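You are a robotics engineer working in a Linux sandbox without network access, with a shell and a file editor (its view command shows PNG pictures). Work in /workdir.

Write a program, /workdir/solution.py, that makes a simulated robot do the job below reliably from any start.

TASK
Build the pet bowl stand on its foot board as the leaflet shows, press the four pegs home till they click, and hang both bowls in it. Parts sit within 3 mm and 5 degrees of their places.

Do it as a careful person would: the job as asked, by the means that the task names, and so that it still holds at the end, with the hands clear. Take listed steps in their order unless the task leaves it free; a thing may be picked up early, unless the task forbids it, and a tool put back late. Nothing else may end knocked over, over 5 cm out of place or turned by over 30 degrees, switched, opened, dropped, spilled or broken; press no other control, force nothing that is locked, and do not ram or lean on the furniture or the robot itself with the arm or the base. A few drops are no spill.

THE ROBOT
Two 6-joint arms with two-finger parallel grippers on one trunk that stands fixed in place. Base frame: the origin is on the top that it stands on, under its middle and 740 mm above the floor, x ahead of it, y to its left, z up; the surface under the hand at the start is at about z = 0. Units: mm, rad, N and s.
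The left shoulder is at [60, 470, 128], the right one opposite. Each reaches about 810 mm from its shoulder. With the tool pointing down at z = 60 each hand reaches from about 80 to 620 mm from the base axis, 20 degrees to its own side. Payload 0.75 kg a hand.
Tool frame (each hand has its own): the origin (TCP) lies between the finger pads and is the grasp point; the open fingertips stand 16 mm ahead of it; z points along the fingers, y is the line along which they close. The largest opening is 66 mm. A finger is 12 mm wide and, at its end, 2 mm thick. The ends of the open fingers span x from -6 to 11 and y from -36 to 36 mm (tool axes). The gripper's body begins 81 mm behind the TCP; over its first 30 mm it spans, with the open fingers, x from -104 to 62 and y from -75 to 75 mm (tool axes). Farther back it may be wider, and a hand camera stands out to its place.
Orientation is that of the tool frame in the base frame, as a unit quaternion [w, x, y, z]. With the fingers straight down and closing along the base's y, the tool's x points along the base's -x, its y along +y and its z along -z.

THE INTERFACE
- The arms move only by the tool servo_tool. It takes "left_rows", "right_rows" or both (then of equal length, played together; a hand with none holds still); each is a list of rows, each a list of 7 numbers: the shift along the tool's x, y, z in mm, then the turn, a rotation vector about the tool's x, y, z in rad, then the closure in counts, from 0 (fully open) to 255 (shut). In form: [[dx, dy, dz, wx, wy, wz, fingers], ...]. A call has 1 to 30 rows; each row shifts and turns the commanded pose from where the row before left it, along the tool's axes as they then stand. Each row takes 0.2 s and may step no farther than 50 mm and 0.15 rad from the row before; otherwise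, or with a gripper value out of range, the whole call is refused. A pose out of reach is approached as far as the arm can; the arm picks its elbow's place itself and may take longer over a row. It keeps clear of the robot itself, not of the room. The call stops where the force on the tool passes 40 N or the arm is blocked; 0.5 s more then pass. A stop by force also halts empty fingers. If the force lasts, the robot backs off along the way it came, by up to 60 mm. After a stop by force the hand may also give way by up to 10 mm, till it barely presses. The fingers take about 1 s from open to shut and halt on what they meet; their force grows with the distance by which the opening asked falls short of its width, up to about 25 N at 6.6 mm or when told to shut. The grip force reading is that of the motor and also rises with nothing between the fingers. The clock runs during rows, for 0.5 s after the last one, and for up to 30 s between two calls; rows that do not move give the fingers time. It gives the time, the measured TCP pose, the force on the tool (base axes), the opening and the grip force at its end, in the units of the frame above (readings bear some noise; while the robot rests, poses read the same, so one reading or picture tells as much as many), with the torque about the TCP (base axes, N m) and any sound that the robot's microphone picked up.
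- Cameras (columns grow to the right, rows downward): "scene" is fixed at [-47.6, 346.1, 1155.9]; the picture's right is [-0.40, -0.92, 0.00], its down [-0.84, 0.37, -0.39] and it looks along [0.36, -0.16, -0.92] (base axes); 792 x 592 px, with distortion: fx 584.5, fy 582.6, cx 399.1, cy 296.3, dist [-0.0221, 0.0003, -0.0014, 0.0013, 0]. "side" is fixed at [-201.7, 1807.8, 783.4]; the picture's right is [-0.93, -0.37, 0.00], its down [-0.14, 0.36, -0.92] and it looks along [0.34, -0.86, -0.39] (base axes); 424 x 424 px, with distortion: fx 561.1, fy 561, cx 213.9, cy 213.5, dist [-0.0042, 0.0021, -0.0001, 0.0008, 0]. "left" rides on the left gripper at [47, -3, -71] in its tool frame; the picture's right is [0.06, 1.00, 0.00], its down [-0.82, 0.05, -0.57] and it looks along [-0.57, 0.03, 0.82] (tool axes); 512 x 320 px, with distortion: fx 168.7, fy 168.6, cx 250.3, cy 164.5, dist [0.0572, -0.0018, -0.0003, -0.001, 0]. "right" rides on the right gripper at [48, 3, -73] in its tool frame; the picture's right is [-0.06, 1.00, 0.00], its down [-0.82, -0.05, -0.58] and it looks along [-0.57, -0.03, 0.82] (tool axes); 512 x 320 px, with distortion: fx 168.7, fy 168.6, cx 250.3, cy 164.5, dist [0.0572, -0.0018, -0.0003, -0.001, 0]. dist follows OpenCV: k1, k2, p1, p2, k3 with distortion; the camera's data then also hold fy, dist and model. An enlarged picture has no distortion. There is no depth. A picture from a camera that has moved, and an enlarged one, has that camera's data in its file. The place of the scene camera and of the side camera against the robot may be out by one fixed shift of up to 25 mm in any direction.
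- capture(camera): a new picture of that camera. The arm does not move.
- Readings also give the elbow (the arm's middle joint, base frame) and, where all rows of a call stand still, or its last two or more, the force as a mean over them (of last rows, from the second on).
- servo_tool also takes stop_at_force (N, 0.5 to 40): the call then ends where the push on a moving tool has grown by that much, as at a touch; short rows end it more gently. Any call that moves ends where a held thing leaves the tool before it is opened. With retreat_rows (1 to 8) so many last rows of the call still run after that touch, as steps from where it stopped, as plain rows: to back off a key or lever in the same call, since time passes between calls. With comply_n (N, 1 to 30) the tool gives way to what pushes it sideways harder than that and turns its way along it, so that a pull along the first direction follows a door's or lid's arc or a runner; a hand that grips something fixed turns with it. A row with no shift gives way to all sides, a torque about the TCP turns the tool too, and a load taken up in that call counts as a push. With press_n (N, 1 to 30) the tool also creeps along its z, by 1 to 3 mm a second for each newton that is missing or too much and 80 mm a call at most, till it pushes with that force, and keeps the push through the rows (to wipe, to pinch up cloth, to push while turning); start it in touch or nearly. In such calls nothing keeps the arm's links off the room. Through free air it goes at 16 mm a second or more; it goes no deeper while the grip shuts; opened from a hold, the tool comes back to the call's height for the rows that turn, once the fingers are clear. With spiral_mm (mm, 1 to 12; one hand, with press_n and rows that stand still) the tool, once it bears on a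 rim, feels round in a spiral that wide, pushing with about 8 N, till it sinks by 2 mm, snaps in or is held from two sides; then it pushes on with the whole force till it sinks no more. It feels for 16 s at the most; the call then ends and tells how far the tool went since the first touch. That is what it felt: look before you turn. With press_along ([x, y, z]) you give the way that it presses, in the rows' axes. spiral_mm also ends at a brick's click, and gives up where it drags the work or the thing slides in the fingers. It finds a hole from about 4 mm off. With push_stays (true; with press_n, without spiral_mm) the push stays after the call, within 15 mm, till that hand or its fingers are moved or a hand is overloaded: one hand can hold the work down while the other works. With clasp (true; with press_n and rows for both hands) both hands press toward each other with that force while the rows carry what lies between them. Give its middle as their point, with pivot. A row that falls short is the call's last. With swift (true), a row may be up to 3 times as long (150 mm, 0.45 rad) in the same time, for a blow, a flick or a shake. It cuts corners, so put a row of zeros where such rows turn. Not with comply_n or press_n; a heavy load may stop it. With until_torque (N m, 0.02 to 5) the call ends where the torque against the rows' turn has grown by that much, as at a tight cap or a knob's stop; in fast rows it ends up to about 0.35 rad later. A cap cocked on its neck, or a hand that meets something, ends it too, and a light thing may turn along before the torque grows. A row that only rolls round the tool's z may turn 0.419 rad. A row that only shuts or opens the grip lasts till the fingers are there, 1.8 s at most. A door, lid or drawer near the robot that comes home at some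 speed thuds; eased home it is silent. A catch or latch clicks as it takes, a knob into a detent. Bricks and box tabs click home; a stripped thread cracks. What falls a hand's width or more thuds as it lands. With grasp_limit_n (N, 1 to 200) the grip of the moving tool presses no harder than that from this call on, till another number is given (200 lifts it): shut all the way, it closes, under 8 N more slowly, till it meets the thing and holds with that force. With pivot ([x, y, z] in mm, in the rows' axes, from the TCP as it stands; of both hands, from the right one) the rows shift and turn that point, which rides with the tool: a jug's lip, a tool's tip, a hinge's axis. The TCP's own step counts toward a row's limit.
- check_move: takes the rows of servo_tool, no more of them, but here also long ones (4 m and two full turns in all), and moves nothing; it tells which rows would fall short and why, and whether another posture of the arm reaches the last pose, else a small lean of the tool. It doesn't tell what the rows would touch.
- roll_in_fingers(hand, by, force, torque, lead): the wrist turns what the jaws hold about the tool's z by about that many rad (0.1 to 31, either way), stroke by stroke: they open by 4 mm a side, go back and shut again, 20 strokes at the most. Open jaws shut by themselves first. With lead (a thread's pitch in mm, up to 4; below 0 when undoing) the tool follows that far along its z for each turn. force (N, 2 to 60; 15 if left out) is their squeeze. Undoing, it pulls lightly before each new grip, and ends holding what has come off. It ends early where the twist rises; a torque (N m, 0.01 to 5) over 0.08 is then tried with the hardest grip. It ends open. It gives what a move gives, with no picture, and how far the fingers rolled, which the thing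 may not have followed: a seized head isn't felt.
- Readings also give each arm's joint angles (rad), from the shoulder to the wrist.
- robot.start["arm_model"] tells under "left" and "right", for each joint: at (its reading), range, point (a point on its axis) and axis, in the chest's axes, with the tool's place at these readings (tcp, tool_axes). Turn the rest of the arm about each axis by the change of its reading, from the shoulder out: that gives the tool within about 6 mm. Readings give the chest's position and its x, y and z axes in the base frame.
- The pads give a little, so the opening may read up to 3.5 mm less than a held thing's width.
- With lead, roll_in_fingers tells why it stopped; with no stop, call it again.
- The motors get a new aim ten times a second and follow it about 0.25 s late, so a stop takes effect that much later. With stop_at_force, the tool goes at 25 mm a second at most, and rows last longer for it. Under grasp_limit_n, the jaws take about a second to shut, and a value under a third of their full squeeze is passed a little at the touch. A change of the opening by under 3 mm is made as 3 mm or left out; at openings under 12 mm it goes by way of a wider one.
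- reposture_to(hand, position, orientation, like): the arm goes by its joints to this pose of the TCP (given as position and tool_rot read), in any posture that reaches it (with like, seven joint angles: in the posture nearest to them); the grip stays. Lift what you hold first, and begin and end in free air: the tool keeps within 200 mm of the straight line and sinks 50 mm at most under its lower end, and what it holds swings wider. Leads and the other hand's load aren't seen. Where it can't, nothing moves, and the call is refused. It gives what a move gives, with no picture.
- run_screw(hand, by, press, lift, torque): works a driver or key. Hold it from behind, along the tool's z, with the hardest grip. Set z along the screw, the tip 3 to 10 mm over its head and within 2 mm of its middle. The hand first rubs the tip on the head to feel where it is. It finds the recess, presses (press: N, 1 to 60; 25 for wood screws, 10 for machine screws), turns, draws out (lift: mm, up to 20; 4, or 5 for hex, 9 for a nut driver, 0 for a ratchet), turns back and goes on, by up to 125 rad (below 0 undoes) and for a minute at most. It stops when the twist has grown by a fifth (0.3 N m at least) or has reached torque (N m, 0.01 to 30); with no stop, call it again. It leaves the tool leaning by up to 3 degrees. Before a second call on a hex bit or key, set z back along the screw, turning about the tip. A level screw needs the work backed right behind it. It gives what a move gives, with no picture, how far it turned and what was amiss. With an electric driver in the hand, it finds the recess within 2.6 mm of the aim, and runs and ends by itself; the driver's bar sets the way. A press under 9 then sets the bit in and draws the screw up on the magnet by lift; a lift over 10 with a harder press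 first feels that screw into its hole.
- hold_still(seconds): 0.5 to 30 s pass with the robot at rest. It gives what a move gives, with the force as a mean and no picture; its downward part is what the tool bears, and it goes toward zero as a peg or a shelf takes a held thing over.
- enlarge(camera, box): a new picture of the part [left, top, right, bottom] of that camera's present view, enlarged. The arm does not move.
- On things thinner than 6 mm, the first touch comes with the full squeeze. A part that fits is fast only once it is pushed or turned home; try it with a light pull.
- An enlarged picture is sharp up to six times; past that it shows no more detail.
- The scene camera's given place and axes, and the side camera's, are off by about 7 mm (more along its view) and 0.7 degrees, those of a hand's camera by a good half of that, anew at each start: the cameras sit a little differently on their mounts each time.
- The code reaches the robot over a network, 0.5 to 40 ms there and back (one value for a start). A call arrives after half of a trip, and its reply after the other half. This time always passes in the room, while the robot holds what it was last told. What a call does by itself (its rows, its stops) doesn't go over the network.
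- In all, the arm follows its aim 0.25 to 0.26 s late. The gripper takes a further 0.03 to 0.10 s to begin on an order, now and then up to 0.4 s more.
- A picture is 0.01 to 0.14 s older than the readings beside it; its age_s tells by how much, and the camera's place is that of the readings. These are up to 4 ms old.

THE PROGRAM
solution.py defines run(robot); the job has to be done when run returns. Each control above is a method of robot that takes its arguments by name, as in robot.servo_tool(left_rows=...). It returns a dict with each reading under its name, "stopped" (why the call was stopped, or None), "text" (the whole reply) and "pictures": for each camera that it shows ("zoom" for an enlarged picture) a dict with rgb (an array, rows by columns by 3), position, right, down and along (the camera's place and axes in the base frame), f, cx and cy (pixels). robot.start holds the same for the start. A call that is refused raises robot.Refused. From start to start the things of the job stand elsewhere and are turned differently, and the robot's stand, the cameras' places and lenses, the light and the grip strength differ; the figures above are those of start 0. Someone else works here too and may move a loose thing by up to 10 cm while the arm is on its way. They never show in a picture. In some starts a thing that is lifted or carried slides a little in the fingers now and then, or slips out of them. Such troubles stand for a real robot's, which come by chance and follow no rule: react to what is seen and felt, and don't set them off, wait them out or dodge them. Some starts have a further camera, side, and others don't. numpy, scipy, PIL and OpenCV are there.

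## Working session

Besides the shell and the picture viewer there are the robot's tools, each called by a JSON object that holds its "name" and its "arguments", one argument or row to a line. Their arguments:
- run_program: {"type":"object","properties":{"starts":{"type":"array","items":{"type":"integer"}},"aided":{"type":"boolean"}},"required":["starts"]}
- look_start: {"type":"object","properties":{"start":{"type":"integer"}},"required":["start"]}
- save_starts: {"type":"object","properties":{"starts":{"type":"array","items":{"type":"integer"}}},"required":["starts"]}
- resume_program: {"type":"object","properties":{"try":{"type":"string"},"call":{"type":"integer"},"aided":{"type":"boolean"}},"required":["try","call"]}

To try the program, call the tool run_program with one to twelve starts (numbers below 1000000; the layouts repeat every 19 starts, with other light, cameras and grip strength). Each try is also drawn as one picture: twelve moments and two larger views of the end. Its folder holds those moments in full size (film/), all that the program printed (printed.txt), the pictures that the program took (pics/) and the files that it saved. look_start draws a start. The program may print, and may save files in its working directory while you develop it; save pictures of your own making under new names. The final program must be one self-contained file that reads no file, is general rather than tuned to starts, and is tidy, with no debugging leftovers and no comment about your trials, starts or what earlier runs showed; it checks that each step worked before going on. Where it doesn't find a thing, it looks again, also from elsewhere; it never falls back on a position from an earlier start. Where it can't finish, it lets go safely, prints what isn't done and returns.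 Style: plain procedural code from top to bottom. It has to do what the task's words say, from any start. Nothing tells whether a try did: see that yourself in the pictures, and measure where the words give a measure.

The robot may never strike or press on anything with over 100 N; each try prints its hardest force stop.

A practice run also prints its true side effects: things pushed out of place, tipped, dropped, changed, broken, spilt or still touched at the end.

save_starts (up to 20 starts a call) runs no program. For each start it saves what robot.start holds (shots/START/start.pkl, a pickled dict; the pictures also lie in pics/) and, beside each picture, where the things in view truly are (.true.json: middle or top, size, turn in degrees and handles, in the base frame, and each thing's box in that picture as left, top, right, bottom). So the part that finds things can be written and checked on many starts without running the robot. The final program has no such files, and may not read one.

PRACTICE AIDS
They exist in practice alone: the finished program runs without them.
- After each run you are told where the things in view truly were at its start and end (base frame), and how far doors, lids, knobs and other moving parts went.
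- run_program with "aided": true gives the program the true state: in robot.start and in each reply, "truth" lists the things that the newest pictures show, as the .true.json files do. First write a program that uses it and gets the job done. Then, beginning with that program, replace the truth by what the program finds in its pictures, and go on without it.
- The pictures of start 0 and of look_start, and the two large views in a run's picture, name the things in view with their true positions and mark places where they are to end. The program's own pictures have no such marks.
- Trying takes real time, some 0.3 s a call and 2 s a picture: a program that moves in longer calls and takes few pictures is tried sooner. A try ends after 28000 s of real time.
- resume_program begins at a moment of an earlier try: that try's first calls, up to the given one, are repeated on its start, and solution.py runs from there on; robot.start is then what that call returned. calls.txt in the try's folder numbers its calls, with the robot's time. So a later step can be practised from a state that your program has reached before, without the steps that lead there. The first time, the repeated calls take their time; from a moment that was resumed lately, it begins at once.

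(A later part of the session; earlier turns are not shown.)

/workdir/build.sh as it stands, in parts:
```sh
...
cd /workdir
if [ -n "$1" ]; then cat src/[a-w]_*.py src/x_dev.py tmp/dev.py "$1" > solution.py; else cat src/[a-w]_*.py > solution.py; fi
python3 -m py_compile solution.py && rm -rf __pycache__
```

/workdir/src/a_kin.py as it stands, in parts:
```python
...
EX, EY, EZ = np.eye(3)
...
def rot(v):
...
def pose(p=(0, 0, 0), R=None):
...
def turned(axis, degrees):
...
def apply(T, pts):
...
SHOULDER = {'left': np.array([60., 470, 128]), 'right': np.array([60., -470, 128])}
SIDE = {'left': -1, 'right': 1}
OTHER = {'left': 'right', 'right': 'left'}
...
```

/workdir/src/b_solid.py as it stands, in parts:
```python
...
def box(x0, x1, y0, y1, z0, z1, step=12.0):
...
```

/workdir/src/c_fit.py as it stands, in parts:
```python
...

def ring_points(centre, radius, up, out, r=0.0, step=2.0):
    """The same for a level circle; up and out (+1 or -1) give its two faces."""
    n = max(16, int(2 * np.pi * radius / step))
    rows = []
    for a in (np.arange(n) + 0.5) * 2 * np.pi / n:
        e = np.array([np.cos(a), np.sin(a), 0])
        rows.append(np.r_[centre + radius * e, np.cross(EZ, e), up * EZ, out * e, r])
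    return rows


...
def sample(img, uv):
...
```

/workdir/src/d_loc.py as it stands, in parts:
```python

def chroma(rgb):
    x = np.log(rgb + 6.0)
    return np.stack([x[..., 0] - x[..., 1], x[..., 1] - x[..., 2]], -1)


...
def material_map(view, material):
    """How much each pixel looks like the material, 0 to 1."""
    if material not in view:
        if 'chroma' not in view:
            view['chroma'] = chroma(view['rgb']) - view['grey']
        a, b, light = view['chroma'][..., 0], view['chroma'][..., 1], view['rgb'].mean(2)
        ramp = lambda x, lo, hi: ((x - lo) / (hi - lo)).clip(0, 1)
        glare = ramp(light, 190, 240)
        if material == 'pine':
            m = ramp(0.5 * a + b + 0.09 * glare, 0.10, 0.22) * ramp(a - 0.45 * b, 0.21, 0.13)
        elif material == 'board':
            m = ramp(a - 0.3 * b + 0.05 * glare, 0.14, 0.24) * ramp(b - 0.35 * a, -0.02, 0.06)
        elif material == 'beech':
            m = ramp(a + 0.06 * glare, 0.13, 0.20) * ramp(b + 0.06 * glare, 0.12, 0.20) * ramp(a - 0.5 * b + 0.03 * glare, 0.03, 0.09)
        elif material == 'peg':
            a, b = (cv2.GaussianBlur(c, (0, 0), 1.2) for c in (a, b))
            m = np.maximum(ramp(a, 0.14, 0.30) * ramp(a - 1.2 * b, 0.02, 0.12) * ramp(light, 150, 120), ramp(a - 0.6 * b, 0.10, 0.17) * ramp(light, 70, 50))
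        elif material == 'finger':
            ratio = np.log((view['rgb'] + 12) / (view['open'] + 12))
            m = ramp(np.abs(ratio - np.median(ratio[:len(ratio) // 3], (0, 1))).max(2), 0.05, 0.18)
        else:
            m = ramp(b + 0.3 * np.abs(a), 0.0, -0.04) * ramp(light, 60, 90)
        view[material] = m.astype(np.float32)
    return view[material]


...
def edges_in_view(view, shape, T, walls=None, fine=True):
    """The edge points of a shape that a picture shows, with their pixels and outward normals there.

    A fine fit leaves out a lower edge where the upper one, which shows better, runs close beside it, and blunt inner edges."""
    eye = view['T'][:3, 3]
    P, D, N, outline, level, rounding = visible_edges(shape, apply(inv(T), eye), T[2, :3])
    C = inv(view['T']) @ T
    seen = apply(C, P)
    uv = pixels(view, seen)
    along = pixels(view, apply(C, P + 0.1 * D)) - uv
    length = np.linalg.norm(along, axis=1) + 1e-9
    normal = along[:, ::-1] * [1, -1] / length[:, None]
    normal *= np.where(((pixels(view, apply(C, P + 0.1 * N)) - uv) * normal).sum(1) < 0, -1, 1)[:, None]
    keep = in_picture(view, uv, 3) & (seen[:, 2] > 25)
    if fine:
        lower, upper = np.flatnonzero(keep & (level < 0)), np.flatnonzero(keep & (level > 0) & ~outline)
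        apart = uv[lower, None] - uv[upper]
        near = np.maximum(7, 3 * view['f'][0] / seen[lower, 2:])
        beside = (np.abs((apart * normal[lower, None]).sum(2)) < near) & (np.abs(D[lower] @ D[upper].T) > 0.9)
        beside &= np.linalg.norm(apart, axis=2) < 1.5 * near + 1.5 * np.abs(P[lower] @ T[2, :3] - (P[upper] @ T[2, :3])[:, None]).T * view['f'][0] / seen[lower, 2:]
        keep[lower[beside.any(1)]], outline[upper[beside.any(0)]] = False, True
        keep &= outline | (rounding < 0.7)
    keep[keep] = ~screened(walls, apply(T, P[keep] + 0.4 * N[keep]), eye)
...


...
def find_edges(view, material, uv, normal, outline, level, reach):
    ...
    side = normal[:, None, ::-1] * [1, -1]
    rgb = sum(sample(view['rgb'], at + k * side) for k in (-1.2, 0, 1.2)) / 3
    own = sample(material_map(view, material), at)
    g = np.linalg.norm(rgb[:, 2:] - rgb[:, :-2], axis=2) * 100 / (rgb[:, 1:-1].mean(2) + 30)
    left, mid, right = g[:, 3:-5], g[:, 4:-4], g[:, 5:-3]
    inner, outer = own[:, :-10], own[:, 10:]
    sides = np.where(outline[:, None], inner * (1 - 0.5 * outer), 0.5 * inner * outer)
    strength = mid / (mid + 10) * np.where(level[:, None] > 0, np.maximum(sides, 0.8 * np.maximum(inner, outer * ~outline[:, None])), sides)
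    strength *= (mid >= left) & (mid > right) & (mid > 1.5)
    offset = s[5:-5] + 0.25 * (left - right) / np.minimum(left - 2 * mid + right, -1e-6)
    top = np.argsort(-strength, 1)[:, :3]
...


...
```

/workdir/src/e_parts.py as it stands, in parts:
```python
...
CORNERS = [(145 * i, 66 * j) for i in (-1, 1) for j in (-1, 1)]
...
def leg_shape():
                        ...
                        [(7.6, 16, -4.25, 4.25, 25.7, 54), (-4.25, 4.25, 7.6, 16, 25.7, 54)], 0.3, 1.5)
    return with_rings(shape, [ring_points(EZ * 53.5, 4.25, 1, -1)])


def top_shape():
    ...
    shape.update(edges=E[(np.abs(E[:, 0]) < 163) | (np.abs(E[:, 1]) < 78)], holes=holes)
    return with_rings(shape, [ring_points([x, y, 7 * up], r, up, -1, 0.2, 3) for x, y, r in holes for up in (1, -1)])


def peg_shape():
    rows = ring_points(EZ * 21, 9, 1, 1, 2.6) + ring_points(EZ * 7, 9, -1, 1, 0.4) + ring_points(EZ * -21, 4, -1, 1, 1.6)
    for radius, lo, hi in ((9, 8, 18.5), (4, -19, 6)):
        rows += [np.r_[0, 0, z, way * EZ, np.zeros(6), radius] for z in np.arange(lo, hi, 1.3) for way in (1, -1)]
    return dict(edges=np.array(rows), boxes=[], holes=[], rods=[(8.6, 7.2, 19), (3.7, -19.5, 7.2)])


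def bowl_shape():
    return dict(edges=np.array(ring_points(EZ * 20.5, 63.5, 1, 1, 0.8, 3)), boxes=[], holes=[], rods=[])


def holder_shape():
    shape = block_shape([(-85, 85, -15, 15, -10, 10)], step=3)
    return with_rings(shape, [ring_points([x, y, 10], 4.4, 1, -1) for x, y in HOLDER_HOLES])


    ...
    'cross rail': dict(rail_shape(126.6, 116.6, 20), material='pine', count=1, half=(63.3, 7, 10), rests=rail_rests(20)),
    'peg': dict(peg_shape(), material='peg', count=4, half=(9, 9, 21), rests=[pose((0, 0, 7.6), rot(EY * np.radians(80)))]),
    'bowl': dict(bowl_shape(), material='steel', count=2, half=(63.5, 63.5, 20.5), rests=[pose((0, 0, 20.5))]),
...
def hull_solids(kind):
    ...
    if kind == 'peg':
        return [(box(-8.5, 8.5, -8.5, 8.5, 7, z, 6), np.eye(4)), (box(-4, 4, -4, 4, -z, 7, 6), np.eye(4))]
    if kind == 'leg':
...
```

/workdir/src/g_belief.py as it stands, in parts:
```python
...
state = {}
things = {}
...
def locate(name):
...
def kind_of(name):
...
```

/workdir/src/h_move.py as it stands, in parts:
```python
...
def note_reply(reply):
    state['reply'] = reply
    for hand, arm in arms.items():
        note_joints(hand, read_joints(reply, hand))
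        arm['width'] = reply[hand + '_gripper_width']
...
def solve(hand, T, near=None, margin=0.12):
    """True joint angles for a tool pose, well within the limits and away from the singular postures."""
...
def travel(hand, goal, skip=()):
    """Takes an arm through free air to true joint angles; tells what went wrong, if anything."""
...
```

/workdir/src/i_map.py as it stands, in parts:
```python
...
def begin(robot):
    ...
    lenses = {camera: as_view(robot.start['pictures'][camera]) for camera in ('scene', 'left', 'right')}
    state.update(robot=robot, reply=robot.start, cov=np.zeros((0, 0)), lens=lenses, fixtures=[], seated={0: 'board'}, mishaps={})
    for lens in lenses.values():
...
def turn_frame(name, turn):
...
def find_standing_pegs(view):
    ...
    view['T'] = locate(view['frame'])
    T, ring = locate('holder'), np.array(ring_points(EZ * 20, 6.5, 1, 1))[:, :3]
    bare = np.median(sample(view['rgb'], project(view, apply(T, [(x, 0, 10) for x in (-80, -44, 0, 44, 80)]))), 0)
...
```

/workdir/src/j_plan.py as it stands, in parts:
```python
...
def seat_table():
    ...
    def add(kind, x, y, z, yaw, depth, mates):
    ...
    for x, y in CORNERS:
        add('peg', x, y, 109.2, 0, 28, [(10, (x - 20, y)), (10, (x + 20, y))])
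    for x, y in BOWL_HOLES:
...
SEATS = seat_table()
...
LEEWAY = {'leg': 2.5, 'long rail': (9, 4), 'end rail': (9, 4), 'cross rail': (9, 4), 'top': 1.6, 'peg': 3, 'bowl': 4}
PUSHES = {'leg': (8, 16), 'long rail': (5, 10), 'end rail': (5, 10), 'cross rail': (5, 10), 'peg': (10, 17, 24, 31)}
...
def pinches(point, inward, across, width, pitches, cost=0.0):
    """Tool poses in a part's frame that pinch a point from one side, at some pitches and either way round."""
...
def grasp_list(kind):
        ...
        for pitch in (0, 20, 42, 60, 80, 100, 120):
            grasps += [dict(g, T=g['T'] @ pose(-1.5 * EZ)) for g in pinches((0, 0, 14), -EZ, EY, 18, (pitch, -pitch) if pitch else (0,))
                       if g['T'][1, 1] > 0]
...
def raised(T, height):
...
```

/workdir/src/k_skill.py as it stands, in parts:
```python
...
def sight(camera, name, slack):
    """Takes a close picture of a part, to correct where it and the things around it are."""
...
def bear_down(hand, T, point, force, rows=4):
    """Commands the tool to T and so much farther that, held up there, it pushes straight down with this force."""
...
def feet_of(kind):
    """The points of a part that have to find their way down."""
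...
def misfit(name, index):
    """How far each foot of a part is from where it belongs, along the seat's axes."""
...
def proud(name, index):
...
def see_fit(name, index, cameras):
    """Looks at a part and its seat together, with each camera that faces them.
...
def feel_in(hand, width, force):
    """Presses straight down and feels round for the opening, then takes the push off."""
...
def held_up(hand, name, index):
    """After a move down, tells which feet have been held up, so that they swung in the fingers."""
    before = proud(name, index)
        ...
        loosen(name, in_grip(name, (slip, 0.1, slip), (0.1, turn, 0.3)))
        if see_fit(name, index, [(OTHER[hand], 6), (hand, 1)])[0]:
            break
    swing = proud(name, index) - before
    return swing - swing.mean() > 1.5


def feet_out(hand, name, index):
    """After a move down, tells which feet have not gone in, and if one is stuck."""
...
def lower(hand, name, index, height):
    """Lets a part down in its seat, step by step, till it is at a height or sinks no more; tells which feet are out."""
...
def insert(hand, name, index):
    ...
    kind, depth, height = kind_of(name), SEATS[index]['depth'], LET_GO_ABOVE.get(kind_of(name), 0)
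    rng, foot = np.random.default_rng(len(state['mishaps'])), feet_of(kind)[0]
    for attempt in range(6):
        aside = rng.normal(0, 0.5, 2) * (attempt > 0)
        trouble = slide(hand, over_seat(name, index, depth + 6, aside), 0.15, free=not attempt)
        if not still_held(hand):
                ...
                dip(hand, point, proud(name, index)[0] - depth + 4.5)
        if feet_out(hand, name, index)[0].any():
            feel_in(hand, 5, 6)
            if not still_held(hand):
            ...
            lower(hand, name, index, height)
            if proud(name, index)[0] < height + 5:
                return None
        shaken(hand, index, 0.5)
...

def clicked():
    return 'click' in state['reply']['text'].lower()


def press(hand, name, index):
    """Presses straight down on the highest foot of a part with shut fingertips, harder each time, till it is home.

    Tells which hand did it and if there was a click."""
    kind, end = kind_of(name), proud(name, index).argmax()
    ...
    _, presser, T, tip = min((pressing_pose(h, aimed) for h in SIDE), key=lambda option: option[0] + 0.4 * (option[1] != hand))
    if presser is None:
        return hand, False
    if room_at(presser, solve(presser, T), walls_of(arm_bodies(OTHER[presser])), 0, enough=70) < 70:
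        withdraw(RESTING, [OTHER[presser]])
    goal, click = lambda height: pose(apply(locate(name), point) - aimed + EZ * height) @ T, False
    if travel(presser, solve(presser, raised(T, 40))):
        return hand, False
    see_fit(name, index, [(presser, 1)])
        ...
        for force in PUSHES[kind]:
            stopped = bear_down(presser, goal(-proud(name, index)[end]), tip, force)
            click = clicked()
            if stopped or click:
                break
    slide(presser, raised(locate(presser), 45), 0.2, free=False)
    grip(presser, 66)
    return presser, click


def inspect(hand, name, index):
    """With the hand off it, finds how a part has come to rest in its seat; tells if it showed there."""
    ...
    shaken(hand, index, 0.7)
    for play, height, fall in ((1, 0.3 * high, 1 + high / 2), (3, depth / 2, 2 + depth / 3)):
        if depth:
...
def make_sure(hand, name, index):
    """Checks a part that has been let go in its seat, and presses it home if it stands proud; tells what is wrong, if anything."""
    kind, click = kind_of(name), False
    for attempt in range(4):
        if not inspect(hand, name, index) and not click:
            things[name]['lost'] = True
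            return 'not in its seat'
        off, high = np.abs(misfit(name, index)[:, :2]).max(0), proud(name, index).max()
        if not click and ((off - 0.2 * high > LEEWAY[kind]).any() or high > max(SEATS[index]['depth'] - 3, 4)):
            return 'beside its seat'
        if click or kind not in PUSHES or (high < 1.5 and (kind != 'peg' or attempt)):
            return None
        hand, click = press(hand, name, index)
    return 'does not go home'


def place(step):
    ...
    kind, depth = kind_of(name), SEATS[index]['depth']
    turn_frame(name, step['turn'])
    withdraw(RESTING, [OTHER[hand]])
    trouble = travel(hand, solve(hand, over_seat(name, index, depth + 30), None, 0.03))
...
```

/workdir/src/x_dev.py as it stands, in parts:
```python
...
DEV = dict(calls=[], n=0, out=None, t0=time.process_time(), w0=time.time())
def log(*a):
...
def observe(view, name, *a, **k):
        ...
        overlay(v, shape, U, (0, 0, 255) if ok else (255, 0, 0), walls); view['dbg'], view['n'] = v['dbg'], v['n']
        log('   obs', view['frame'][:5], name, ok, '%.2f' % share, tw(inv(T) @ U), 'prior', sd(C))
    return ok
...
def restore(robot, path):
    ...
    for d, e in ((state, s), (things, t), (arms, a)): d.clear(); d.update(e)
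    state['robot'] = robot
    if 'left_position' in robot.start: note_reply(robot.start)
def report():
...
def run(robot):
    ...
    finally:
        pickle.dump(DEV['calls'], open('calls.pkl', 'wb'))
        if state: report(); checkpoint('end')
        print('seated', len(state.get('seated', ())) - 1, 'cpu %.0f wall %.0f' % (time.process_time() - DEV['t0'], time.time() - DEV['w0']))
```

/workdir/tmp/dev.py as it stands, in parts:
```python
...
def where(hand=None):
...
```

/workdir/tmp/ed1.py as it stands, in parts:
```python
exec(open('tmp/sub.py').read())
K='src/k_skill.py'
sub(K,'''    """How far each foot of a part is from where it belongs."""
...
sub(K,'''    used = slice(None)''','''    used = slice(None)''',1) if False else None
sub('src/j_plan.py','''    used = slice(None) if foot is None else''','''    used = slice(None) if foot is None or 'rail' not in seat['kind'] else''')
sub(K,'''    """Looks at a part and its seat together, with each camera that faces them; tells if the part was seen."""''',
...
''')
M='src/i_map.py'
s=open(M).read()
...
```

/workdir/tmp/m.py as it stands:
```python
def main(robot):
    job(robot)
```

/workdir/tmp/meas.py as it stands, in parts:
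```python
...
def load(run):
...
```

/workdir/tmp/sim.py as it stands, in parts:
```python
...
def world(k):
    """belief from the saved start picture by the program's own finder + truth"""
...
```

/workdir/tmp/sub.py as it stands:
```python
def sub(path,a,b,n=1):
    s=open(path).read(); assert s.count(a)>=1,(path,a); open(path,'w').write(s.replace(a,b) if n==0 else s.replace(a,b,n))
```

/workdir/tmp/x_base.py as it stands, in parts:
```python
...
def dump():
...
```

View /workdir/tmp/o.png

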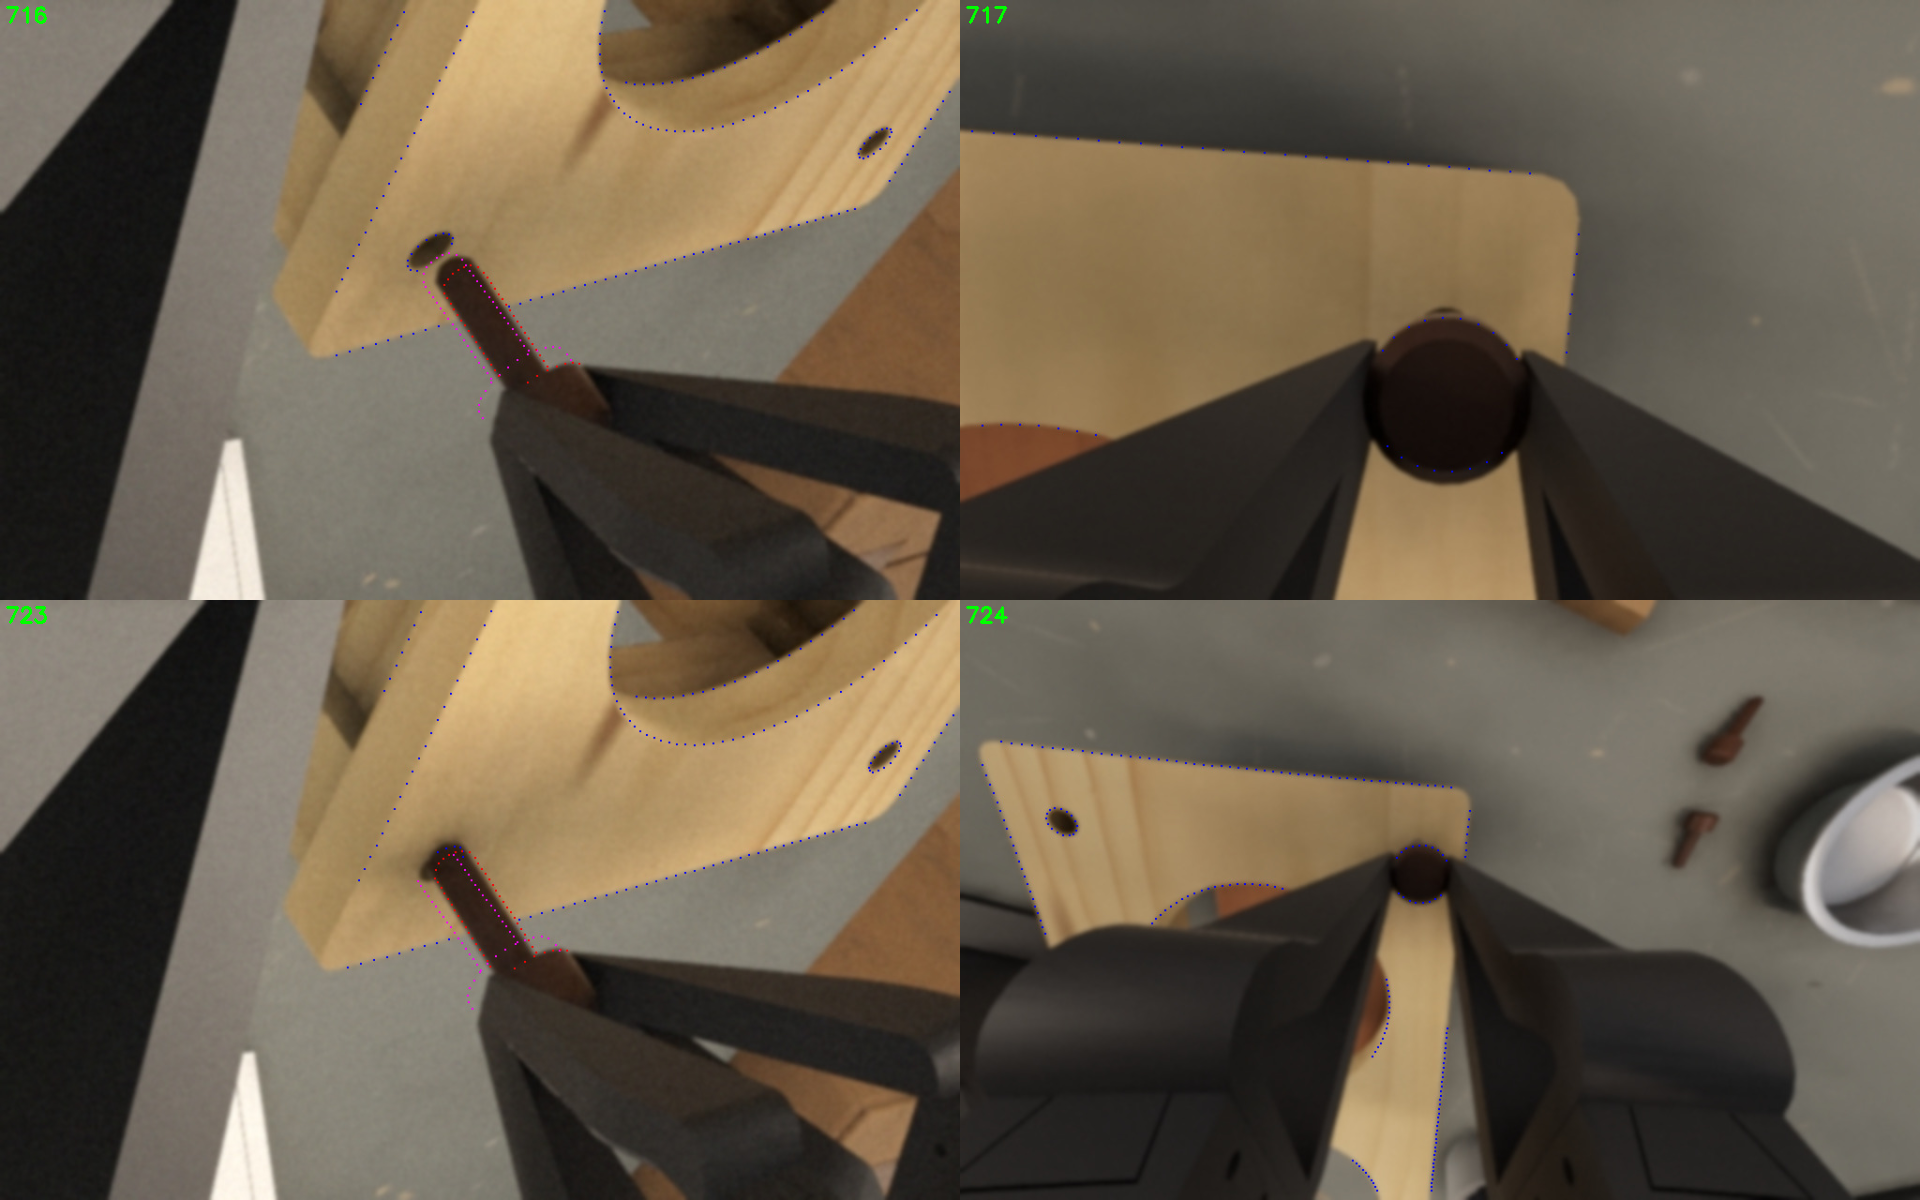

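```bash
cd /workdir && cat > tmp/ed.py <<'EOF'
exec(open('tmp/sub.py').read())
# --- lathe rings
sub('src/c_fit.py','''def ring_points(centre, radius, up, out, r=0.0, step=2.0):
    """The same for a level circle; up and out (+1 or -1) give its two faces."""
    n = max(16, int(2 * np.pi * radius / step))
    rows = []
    for a in (np.arange(n) + 0.5) * 2 * np.pi / n:
        e = np.array([np.cos(a), np.sin(a), 0])
        rows.append(np.r_[centre + radius * e, np.cross(EZ, e), up * EZ, out * e, r])
    return rows
''','''def ring_points(centre, radius, faces, r=0.0, step=2.0):
    """The same for a level circle; its two faces' normals are given in degrees from straight up toward outward."""
    n = max(16, int(2 * np.pi * radius / step))
    rows = []
    for a in (np.arange(n) + 0.5) * 2 * np.pi / n:
        e = np.array([np.cos(a), np.sin(a), 0])
        rows.append(np.concatenate([centre + radius * e, np.cross(EZ, e), *[np.cos(f) * EZ + np.sin(f) * e for f in np.radians(faces)], [r]]))
    return rows
''')
E='src/e_parts.py'
sub(E,'ring_points(EZ * 53.5, 4.25, 1, -1)','ring_points(EZ * 53.5, 4.25, (0, -90))')
sub(E,'ring_points([x, y, 7 * up], r, up, -1, 0.2, 3)','ring_points([x, y, 7 * up], r, (90 - 90 * up, -90), 0.2, 3)')
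sub(E,'''    rows = ring_points(EZ * 21, 9, 1, 1, 2.6) + ring_points(EZ * 7, 9, -1, 1, 0.4) + ring_points(EZ * -21, 4, -1, 1, 1.6)
    for radius, lo, hi in ((9, 8, 18.5), (4, -19, 6)):''','''    rings = (21, 7.5, (0, 45), 0), (19.5, 9, (45, 90), 0), (9, 9, (180, 90), 0.3), (-21, 4, (180, 90), 1.6)
    rows = [row for z, radius, faces, r in rings for row in ring_points(EZ * z, radius, faces, r)]
    for radius, lo, hi in ((9, 9.7, 19.5), (4, -19, 8.5)):''')
sub(E,'rods=[(8.6, 7.2, 19), (3.7, -19.5, 7.2)]','rods=[(8.6, 9.2, 19.3), (3.7, -19.5, 9.2)]')
sub(E,'ring_points(EZ * 20.5, 63.5, 1, 1, 0.8, 3)','ring_points(EZ * 20.5, 63.5, (0, 90), 0.8, 3)')
sub(E,'ring_points([x, y, 10], 4.4, 1, -1)','ring_points([x, y, 10], 4.4, (0, -90))')
sub(E,'[(box(-8.5, 8.5, -8.5, 8.5, 7, z, 6), np.eye(4)), (box(-4, 4, -4, 4, -z, 7, 6), np.eye(4))]','[(box(-8.5, 8.5, -8.5, 8.5, 9, z, 6), np.eye(4)), (box(-4, 4, -4, 4, -z, 9, 6), np.eye(4))]')
sub(E,'pose((0, 0, 7.6), rot(EY','pose((0, 0, 7.3), rot(EY')
sub('src/i_map.py','ring_points(EZ * 20, 6.5, 1, 1)','ring_points(EZ * 20, 6.5, (0, 90))')
D='src/d_loc.py'
sub(D,'''def chroma(rgb):''','''def ramp(x, lo, hi):
    return ((x - lo) / (hi - lo)).clip(0, 1)


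def chroma(rgb):''')
sub(D,'''        ramp = lambda x, lo, hi: ((x - lo) / (hi - lo)).clip(0, 1)
''','')
sub(D,'''    if fine:
        lower, upper''','''    if fine and shape['material'] == 'peg':
        keep &= outline
    elif fine:
        lower, upper''')
sub(D,'''    own = sample(material_map(view, material), at)
''','')
sub(D,'''    inner, outer = own[:, :-10], own[:, 10:]
    sides = np.where(outline[:, None], inner * (1 - 0.5 * outer), 0.5 * inner * outer)
    strength = mid / (mid + 10) * np.where(level[:, None] > 0, np.maximum(sides, 0.8 * np.maximum(inner, outer * ~outline[:, None])), sides)
    strength *= (mid >= left) & (mid > right) & (mid > 1.5)
''','''    if material == 'peg':
        light = np.log(rgb[..., 1] + 10)
        sides = ramp(light[:, 10:] - light[:, :-10], 0.08, 0.4)
    else:
        own = sample(material_map(view, material), at)
        inner, outer = own[:, :-10], own[:, 10:]
        sides = np.where(outline[:, None], inner * (1 - 0.5 * outer), 0.5 * inner * outer)
        sides = np.where(level[:, None] > 0, np.maximum(sides, 0.8 * np.maximum(inner, outer * ~outline[:, None])), sides)
    strength = sides * mid / (mid + 10) * ((mid >= left) & (mid > right) & (mid > 1.5))
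''')
J='src/j_plan.py'
sub(J,"add('peg', x, y, 109.2, 0, 28,","add('peg', x, y, 107.2, 0, 30,")
sub(J,"pinches((0, 0, 14), -EZ, EY, 18,","pinches((0, 0, 14.5), -EZ, EY, 18,")
sub('src/h_move.py','''    state['reply'] = reply
''','''    state['reply'] = reply
    state['clicks'] += any(sound in reply['text'].partition('heard:')[2] for sound in ('snap', 'click'))
''')
sub('src/i_map.py',"seated={0: 'board'}, mishaps={})","seated={0: 'board'}, mishaps={}, clicks=0)")
K='src/k_skill.py'
sub(K,'''def clicked():
    return 'click' in state['reply']['text'].lower()


''','')
sub(K,'''till it is home.

    Tells which hand did it and if there was a click."""''','''till it is home; tells which hand did it."""''')
sub(K,'''    if presser is None:
        return hand, False''','''    if presser is None:
        return hand''')
sub(K,'''    goal, click = lambda height: pose(apply(locate(name), point) - aimed + EZ * height) @ T, False
    if travel(presser, solve(presser, raised(T, 40))):
        return hand, False''','''    goal = lambda height: pose(apply(locate(name), point) - aimed + EZ * height) @ T
    if travel(presser, solve(presser, raised(T, 40))):
        return hand''')
sub(K,'''            stopped = bear_down(presser, goal(-proud(name, index)[end]), tip, force)
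            click = clicked()
            if stopped or click:
                break''','''            if state['clicks'] or bear_down(presser, goal(-proud(name, index)[end]), tip, force):
                break''')
sub(K,"    return presser, click\n","    return presser\n")
sub(K,'''    kind, click = kind_of(name), False
    for attempt in range(4):
        if not inspect(hand, name, index) and not click:
            things[name]['lost'] = True
            return 'not in its seat'
        off, high = np.abs(misfit(name, index)[:, :2]).max(0), proud(name, index).max()
        if not click and ((off - 0.2 * high > LEEWAY[kind]).any() or high > max(SEATS[index]['depth'] - 3, 4)):
            return 'beside its seat'
        if click or kind not in PUSHES or (high < 1.5 and (kind != 'peg' or attempt)):
            return None
        hand, click = press(hand, name, index)
    return 'does not go home'
''','''    kind = kind_of(name)
    for attempt in range(4):
        if kind == 'peg' and state['clicks']:
            return None
        if not inspect(hand, name, index):
            things[name]['lost'] = True
            return 'not in its seat'
        off, high = np.abs(misfit(name, index)[:, :2]).max(0), proud(name, index).max()
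        if (off - 0.2 * high > LEEWAY[kind]).any() or high > max(SEATS[index]['depth'] - 3, 4):
            return 'beside its seat'
        if kind not in PUSHES or (high < 1.5 and (kind != 'peg' or attempt)):
            return None
        hand = press(hand, name, index)
    return None if kind == 'peg' and state['clicks'] else 'does not go home'
''')
sub(K,"((1, 0.3 * high, 1 + high / 2),","((1, 0.7 * high, 1 + 0.6 * high),")
sub(K,'''    turn_frame(name, step['turn'])
''','''    state['clicks'] = 0
    turn_frame(name, step['turn'])
''')
sub(K,'''    """After a move down, tells which feet have been held up, so that they swung in the fingers."""''','''    """After a move down, tells which feet have been held up, so that they swung in the fingers: all, if the part is out of sight."""''')
sub(K,'''        if see_fit(name, index, [(OTHER[hand], 6), (hand, 1)])[0]:
            break
    swing = proud(name, index) - before
    return swing - swing.mean() > 1.5
''','''        if see_fit(name, index, [(OTHER[hand], 6), (hand, 1)])[0]:
            swing = proud(name, index) - before
            return swing - swing.mean() > 1.5
    return np.ones(len(before), bool)
''')
sub(K,'''    for attempt in range(6):
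        aside = rng.normal(0, 0.5, 2) * (attempt > 0)
''','''    for attempt in range(8):
        aside = (rot(EZ * (2.4 * attempt + len(state['mishaps']))) @ EX)[:2] * 0.6 * np.sqrt(max(0, attempt - 1))
''')
sub(K,"    rng, foot = np.random.default_rng(len(state['mishaps'])), feet_of(kind)[0]\n","    foot = feet_of(kind)[0]\n")
sub(K,'''        if feet_out(hand, name, index)[0].any():
            feel_in(hand, 5, 6)''','''        if feet_out(hand, name, index)[0].any() and kind == 'leg':
            feel_in(hand, 5, 6)''')
sub(K,'''            if proud(name, index)[0] < height + 5:
                return None''','''            if proud(name, index)[0] < (depth - 9 if kind == 'peg' else 5):
                return None''')
sub('src/x_dev.py',"    state['robot'] = robot\n","    state['robot'] = robot; state.setdefault('clicks', 0)\n")
sub('src/x_dev.py',"        log('   obs',","        DEV.setdefault('obs', []).append(dict(n=DEV['n'], name=name, frame=view['frame'], V=V, T=T, C=C, walls=walls, backdrop=view.get('backdrop'), ok=ok, U=U, share=share))\n        log('   obs',")
sub('src/x_dev.py',"        pickle.dump(DEV['calls'], open('calls.pkl', 'wb'))\n","        pickle.dump(DEV['calls'], open('calls.pkl', 'wb')); pickle.dump(DEV.get('obs', []), open('obs.pkl', 'wb'))\n")
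EOF
python3 tmp/ed.py && ./build.sh tmp/m.py && grep -n "heard" runs/024_start9/dbg.txt | head -3; python3 - <<'EOF'
import pickle
c=pickle.load(open('/workdir/runs/024_start9/calls.pkl','rb'))
print(c[680][2]['text'][-400:]); print([k for k in c[680][2]])
EOF
```

```text
1458:681   729 REPLY servo_tool ['heard: snap']
1889:915   952 REPLY servo_tool ['heard: snap']
2054:1008  1059 REPLY servo_tool ['heard: snap']
tact_force: [-0.9, -2.5, 0.1]
right_moment: [-0.04, -0.03, 0.02]
right_gripper_width: 40.7
right_grip_force: 0.0
right_joint angles: [1.155, 0.264, 0.0, 1.307, 0.723, 1.326, -2.032]
right_elbow: [115.1, -346.1, 402.0]
left joints allow a turn about the tool's z of: [1.396, -4.538]
chest position: [-0.0, -0.0, 127.9]
chest axes: [[1.0, 0.0, 0.0], [0.0, 1.0, 0.0001], [0.0, -0.0001, 1.0]]
heard: snap
['stopped', 'text', 't', 'left_position', 'left_tool_rot', 'left_contact_force', 'left_moment', 'left_gripper_width', 'left_grip_force', 'left_joint angles', 'left_elbow', 'right_position', 'right_tool_rot', 'right_contact_force', 'right_moment', 'right_gripper_width', 'right_grip_force', 'right_joint angles', 'right_elbow', "left joints allow a turn about the tool's z of", 'chest position', 'chest axes', 'heard', 'pictures']
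```

```bash
cd /workdir && python3 - <<'EOF'
exec(open('tmp/sub.py').read())
import pickle
c=pickle.load(open('/workdir/runs/024_start9/calls.pkl','rb')); print(repr(c[680][2]['heard']))
sub('src/h_move.py',"any(sound in reply['text'].partition('heard:')[2] for sound in ('snap', 'click'))","any(sound in str(reply.get('heard')) for sound in ('snap', 'click'))")
EOF
(OMP_NUM_THREADS=1 timeout 560 python3 tmp/sim.py 0 1 2 3 4 5 6 7 8 9 > tmp/s1.txt 2>&1 &) ; OMP_NUM_THREADS=1 timeout 560 python3 tmp/sim.py 10 11 12 13 14 15 16 17 18 > tmp/s2.txt 2>&1; sleep 15; cat tmp/s1.txt tmp/s2.txt | cut -c1-700
```

```text
'snap'
0 1 |le R0 c1.0 pass >L0 |le R0 c1.1 pass >L0 |le R0 c1.1 pass >L0 |le R0 c1.1 pass >L0 |lo L0 c0.6 >L0 |lo L20 c0.8 >L20 |en L0 c0.0 >L0 |en L20 c0.4 >L20 |cr R20 c1.0 put |cr L0 c0.0 >L0 |to L0 c0.0 >L0 |pe R38 c2.2 >R42 |pe L20 c4.1 put |pe L38 c2.0 >L42 |pe L15 c4.6 put |pe L38 c2.0 >L42 |bo L0 c0.0 >L0 |bo R15 c0.9 put |bo L0 c0.0 >L0 16s
1 1 |le R0 c1.0 pass >L0 |le R0 c1.0 pass >L0 |le R0 c2.7 pass >L35 |le R0 c2.9 pass >L35 |lo R20 c1.0 put |lo R0 c0.0 >R0 |lo R20 c0.8 >R20 |en L0 c0.0 >L0 NONE(end rail) |cr R0 c0.0 >R0 |to L12 c0.5 >L12 |pe L20 c0.4 >L20 |pe L20 c3.1 put |pe L38 c1.6 >L42 |pe L15 c4.0 put |pe L38 c2.0 >L42 |bo R0 c0.0 >R0 |bo R0 c0.0 >R0 15s
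2 1 |le R0 c1.0 pass >L0 |le R0 c1.1 pass >L0 |le R0 c1.4 pass >L20 |le R20 c2.1 pass >L35 |lo L20 c0.4 >L20 |lo R35 c3.7 pass >L0 |en L0 c0.0 >L0 |en L0 c3.4 put |en L20 c3.0 pass >R0 |cr R20 c3.0 >R20 |to L0 c0.0 >L0 |pe L38 c2.2 >L42 |pe L0 c2.9 put |pe L38 c1.6 >L42 |pe L20 c2.6 put |pe L38 c1.7 >L42 |bo R0 c0.0 >R0 |bo R28 c2.6(6s) put |bo L15 c0.2 >L15 34s
3 1 |le R0 c1.0 pass >L0 |le R0 c1.1 pass >L0 |le R0 c2.5 pass >L35 |le R40 c3.3(4s) pass pass >R0 |lo L20 c1.4 >L20 |lo R20 c2.8 put |lo L20 c0.4 >L20 |en L0 c0.0 >L0 |en L0 c0.8 put |en R0 c0.0 >R0 |cr R20 c0.8 >R20 |to L12 c0.3 >L12 |pe R38 c2.1 >R42 |pe L20 c2.8 put |pe L38 c1.6 >L42 NONE(peg) |bo R0 c0.0 >R0 |bo R28 c1.1 >R28 18s
4 1 |le R0 c1.0 pass >L0 |le R0 c1.0 pass >L0 |le R20 c2.2 pass >L35 |le R0 c4.8 pass >L50 |lo L20 c0.4 >L20 |lo L35 c4.4 pass pass >L20 |en L0 c0.0 >L0 |en L20 c4.5 pass >R0 |cr R20 c0.4 >R20 |to L12 c0.5 >L12 |pe R38 c1.9 >R42 |pe R0 c3.0 put |pe R20 c3.5 put |pe R38 c2.0 >R42 |pe L20 c3.2 put |pe L38 c1.6 >L42 |bo R0 c0.0 >R0 |bo R15 c0.2 >R15 26s
10 1 |le R0 c1.0 pass >L0 |le R0 c1.0 pass >L0 |le R0 c1.5 pass >L20 |le R0 c2.2 pass >L35 |lo L0 c0.1 >L0 |lo L20 c2.3 put |lo L20 c0.8 >L20 |en L0 c0.0 >L0 |en L0 c2.1 put |en R0 c0.6 >R0 |cr R0 c1.8 put |cr L0 c0.6 >L0 |to L0 c0.0 >L0 |pe L0 c2.4 put |pe L38 c1.6 >L42 |pe L20 c2.7 put |pe L38 c1.7 >L42 |pe L0 c2.9 put |pe L38 c1.7 >L42 |bo R0 c0.0 >R0 |bo R15 c1.7(6s) put |bo L0 c0.0 >L0 32s
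11 1 |le R0 c1.1 pass >L0 |le R0 c1.1 pass >L0 |le R20 c2.0 pass >L20 |le R0 c2.5 pass >L20 |lo L20 c1.6 >L20 |lo L20 c1.7 >L20 |en L20 c0.4 >L20 |en L20 c1.3 >L20 |cr R20 c0.4 >R20 |to L0 c0.0 >L0 |pe L20 c1.1 >L20 |pe L15 c3.1 put |pe L38 c1.6 >L42 NONE(peg) |bo R0 c0.0 >R0 |bo R15 c0.2 >R15 9s
12 1 |le R0 c1.0 pass >L0 |le R0 c1.0 pass >L0 |le R0 c1.5 pass >L20 |le R20 c2.1 pass >L35 |lo L0 c0.5 >L0 |lo L20 c0.6 >L20 |en L0 c0.0 >L0 |en L20 c1.1 >L20 |cr R20 c1.3 put |cr L0 c0.0 >L0 |to L0 c0.0 >L0 |pe R38 c1.9 >R42 |pe R38 c2.0 >R42 |pe R40 c6.4 put |pe R38 c4.4 put |pe L38 c2.3 >L42 |bo R15 c0.5 >R15 |bo R28 c1.2(6s) put(7s) |bo R28 c1.2(7s) put |bo L0 c0.0 >L0 37s
13 1 |le R0 c1.0 pass >L0 |le R0 c1.0 pass >L0 |le R20 c2.1 pass >L35 |le R0 c3.7 pass >L50 |lo R20 c0.4 >R20 |lo L20 c3.6 put |lo L20 c0.9 >L20 |en L0 c0.0 >L0 |en L0 c1.9 put |en R0 c0.4 >R0 |cr R20 c0.4 >R20 |to L12 c0.1 >L12 |pe L38 c1.8 >L42 |pe R38 c3.3 >R42 NONE(peg) |bo R0 c0.0 >R0 |bo R28 c0.8 >R28 10s
14 1 |le R0 c1.0 pass >L0 |le R0 c1.0 pass >L0 |le R0 c1.1 pass >L0 |le R20 c1.4 pass >L20 |lo L0 c0.0 >L0 |lo L0 c0.0 >L0 |en L0 c0.0 >L0 |en L0 c0.1 >L0 |cr R0 c1.2 put |cr L20 c0.4 >L20 |to L0 c0.0 >L0 |pe R38 c1.7 >R42 |pe L0 c3.2 put |pe L38 c1.6 >L42 |pe L20 c4.7 put |pe L0 c3.7 put |pe L38 c1.6 >L42 |bo L15 c0.3 >L15 |bo R0 c1.0(7s) put |bo L0 c0.1 >L0 27s
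15 1 |le R0 c1.0 pass >L0 |le R0 c1.0 pass >L0 |le R0 c1.5 pass >L20 NONE(leg) |lo L0 c0.0 >L0 |lo R35 c2.6 put |lo L0 c0.9 >L0 |en L0 c0.0 >L0 |en L20 c1.5 put |en R20 c0.4 >R20 |cr R20 c1.4 put |cr L20 c0.5 >L20 |to L0 c0.0 >L0 |pe L0 c2.4 put |pe L38 c1.6 >L42 |pe L0 c2.7 put |pe L38 c1.6 >L42 |pe R38 c3.0 >R42 |bo R0 c0.0 >R0 |bo R0 c1.0 put |bo L0 c0.1 >L0 25s
16 1 |le R0 c1.0 pass >L0 |le R0 c1.0 pass >L0 |le R0 c1.7 pass >L0 |le R0 c1.7 pass >L20 |lo L0 c0.0 >L0 |lo L0 c0.0 >L0 |en L0 c0.0 >L0 |en L0 c2.6 >L0 |cr R20 c2.6 pass >L0 |to L0 c0.0 >L0 |pe L20 c1.1 >L20 |pe R15 c3.2 put |pe R38 c1.6 >R42 NONE(peg) |bo R15 c0.3 >R15 |bo R15 c1.6(7s) put |bo L0 c0.0 >L0 29s
17 1 |le R0 c1.0 pass >L0 |le R0 c1.0 pass >L0 |le R0 c1.4 pass >L20 |le R0 c1.8 pass >L20 |lo L0 c0.0 >L0 |lo L20 c0.4 >L20 |en L0 c0.0 >L0 |en L35 c2.3 >L35 |cr R0 c2.3 pass >L0 |to L0 c0.0 >L0 |pe L0 c2.4 put |pe L38 c1.6 >L42 |pe R20 c3.9 put |pe R38 c1.7 >R42 |pe R40 c5.4 put |pe R38 c1.7 >R42 |bo R0 c0.0 >R0 |bo R28 c2.5(7s) put |bo L28 c0.7 >L28 33s
18 1 |le R0 c1.0 pass >L0 |le R0 c1.0 pass >L0 |le R0 c1.5 pass >L20 |le R0 c1.7 pass >L20 |lo L0 c0.4 >L0 |lo L20 c0.4 >L20 |en L0 c0.0 >L0 NONE(end rail) |cr R35 c2.7 pass >L0 |to L0 c0.0 >L0 |pe L38 c1.6 >L42 NONE(peg) NONE(peg) |bo R0 c0.0 >R0 |bo R28 c1.5(5s) put |bo L0 c0.0 >L0 16s
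```

```bash
cd /workdir && sleep 60; cat tmp/s1.txt | tail -n +6 | cut -c1-900; pgrep -f sim.py; cat > tmp/t12.py <<'EOF'
exec(open('tmp/sim.py').read().split("if __name__")[0])
for k in range(19):
    st,tr=world(k)
    b=[t for t in tr if t['name']=='foot board'][0]; B=pose(b['centre'])@turned(EZ,b['yaw'])
    r=lambda p:[int(np.linalg.norm((p-SHOULDER[h])[:2])) for h in SIDE]
    print(k,'corners',[r(apply(B,(x,y,0))) for x,y in CORNERS],'pegs',[(min(r(np.array(t['centre']))),int(t['tilt'])) for t in tr if t['name']=='dark peg'],'far',[(t['name'][:3],min(r(np.array(t['centre'])))) for t in tr if min(r(np.array(t['centre'])))>540 and t['name']!='dark peg'], 'near',[(t['name'][:3],min(r(np.array(t['centre'])))) for t in tr if min(r(np.array(t['centre'])))<220])
EOF
python3 tmp/t12.py | tr -d "' "
```

```text
6290
6292
0corners[[300,645],[168,774],[421,761],[340,873]]pegs[(566,80),(495,80),(632,80)]far[(end,589),(nar,542),(ste,612)]near[]
1corners[[672,379],[654,306],[396,625],[365,583]]pegs[(573,0),(584,80),(534,80)]far[(lon,595),(lon,585)]near[(end,152),(ste,180)]
2corners[[305,703],[396,741],[568,423],[621,483]]pegs[(433,80),(492,80),(540,80)]far[(lon,580),(lon,608),(nar,552)]near[(sta,193),(end,169)]
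3corners[[374,668],[461,723],[636,407],[690,492]]pegs[(559,80),(562,80),(572,80)]far[(lon,639)]near[(sta,190)]
4corners[[693,426],[650,347],[443,665],[374,618]]pegs[(581,80),(479,80),(540,80)]far[(lon,589),(lon,630),(nar,565)]near[(sta,151),(end,206)]
5corners[[299,743],[397,793],[554,475],[612,550]]pegs[(562,0),(601,80),(465,80)]far[(lon,572),(nar,625)]near[]
6corners[[559,529],[514,468],[326,786],[241,746]]pegs[(614,80),(511,80),(546,80)]far[(lon,600),(nar,612)]near[(sta,185)]
7corners[[370,569],[264,685],[338,763],[216,853]]pegs[(348,80),(626,80),(505,80)]far[(ste,597)]near[]
8corners[[230,852],[349,899],[456,580],[526,647]]pegs[(538,80),(623,80),(656,80)]far[(ste,686)]near[(end,190)]
9corners[[355,584],[232,713],[386,711],[277,820]]pegs[(490,0),(509,0),(562,80)]far[]near[(sta,200)]
10corners[[320,712],[415,756],[576,438],[634,507]]pegs[(559,80),(530,80),(522,80)]far[(lon,603),(ste,579)]near[]
11corners[[516,649],[613,533],[361,585],[490,453]]pegs[(630,0),(583,80),(571,80)]far[(lon,601),(lon,603)]near[(sta,180)]
12corners[[304,757],[411,801],[544,482],[610,548]]pegs[(624,80),(668,80),(640,80)]far[(lon,575),(nar,563)]near[(sta,208)]
13corners[[368,660],[454,709],[630,391],[684,469]]pegs[(557,80),(565,80),(493,80)]far[(lon,585),(end,554),(lon,643)]near[(sta,164),(end,211)]
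14corners[[236,830],[354,866],[461,549],[531,602]]pegs[(397,80),(464,80),(508,80)]far[(ste,564)]near[]
15corners[[259,697],[332,716],[539,408],[577,438]]pegs[(536,80),(467,80),(662,80)]far[(lon,546),(nar,560)]near[(sta,201),(end,166)]
16corners[[292,763],[402,798],[527,481],[595,535]]pegs[(517,80),(599,80),(630,0)]far[(lon,545),(lon,549),(nar,569)]near[(end,165)]
17corners[[284,720],[371,761],[551,443],[601,508]]pegs[(521,80),(661,80),(492,80)]far[(lon,573)]near[]
18corners[[248,694],[253,754],[534,440],[537,530]]pegs[(529,80),(528,80),(550,80)]far[(lon,552),(lon,575),(nar,594)]near[(sta,208),(end,147)]
```

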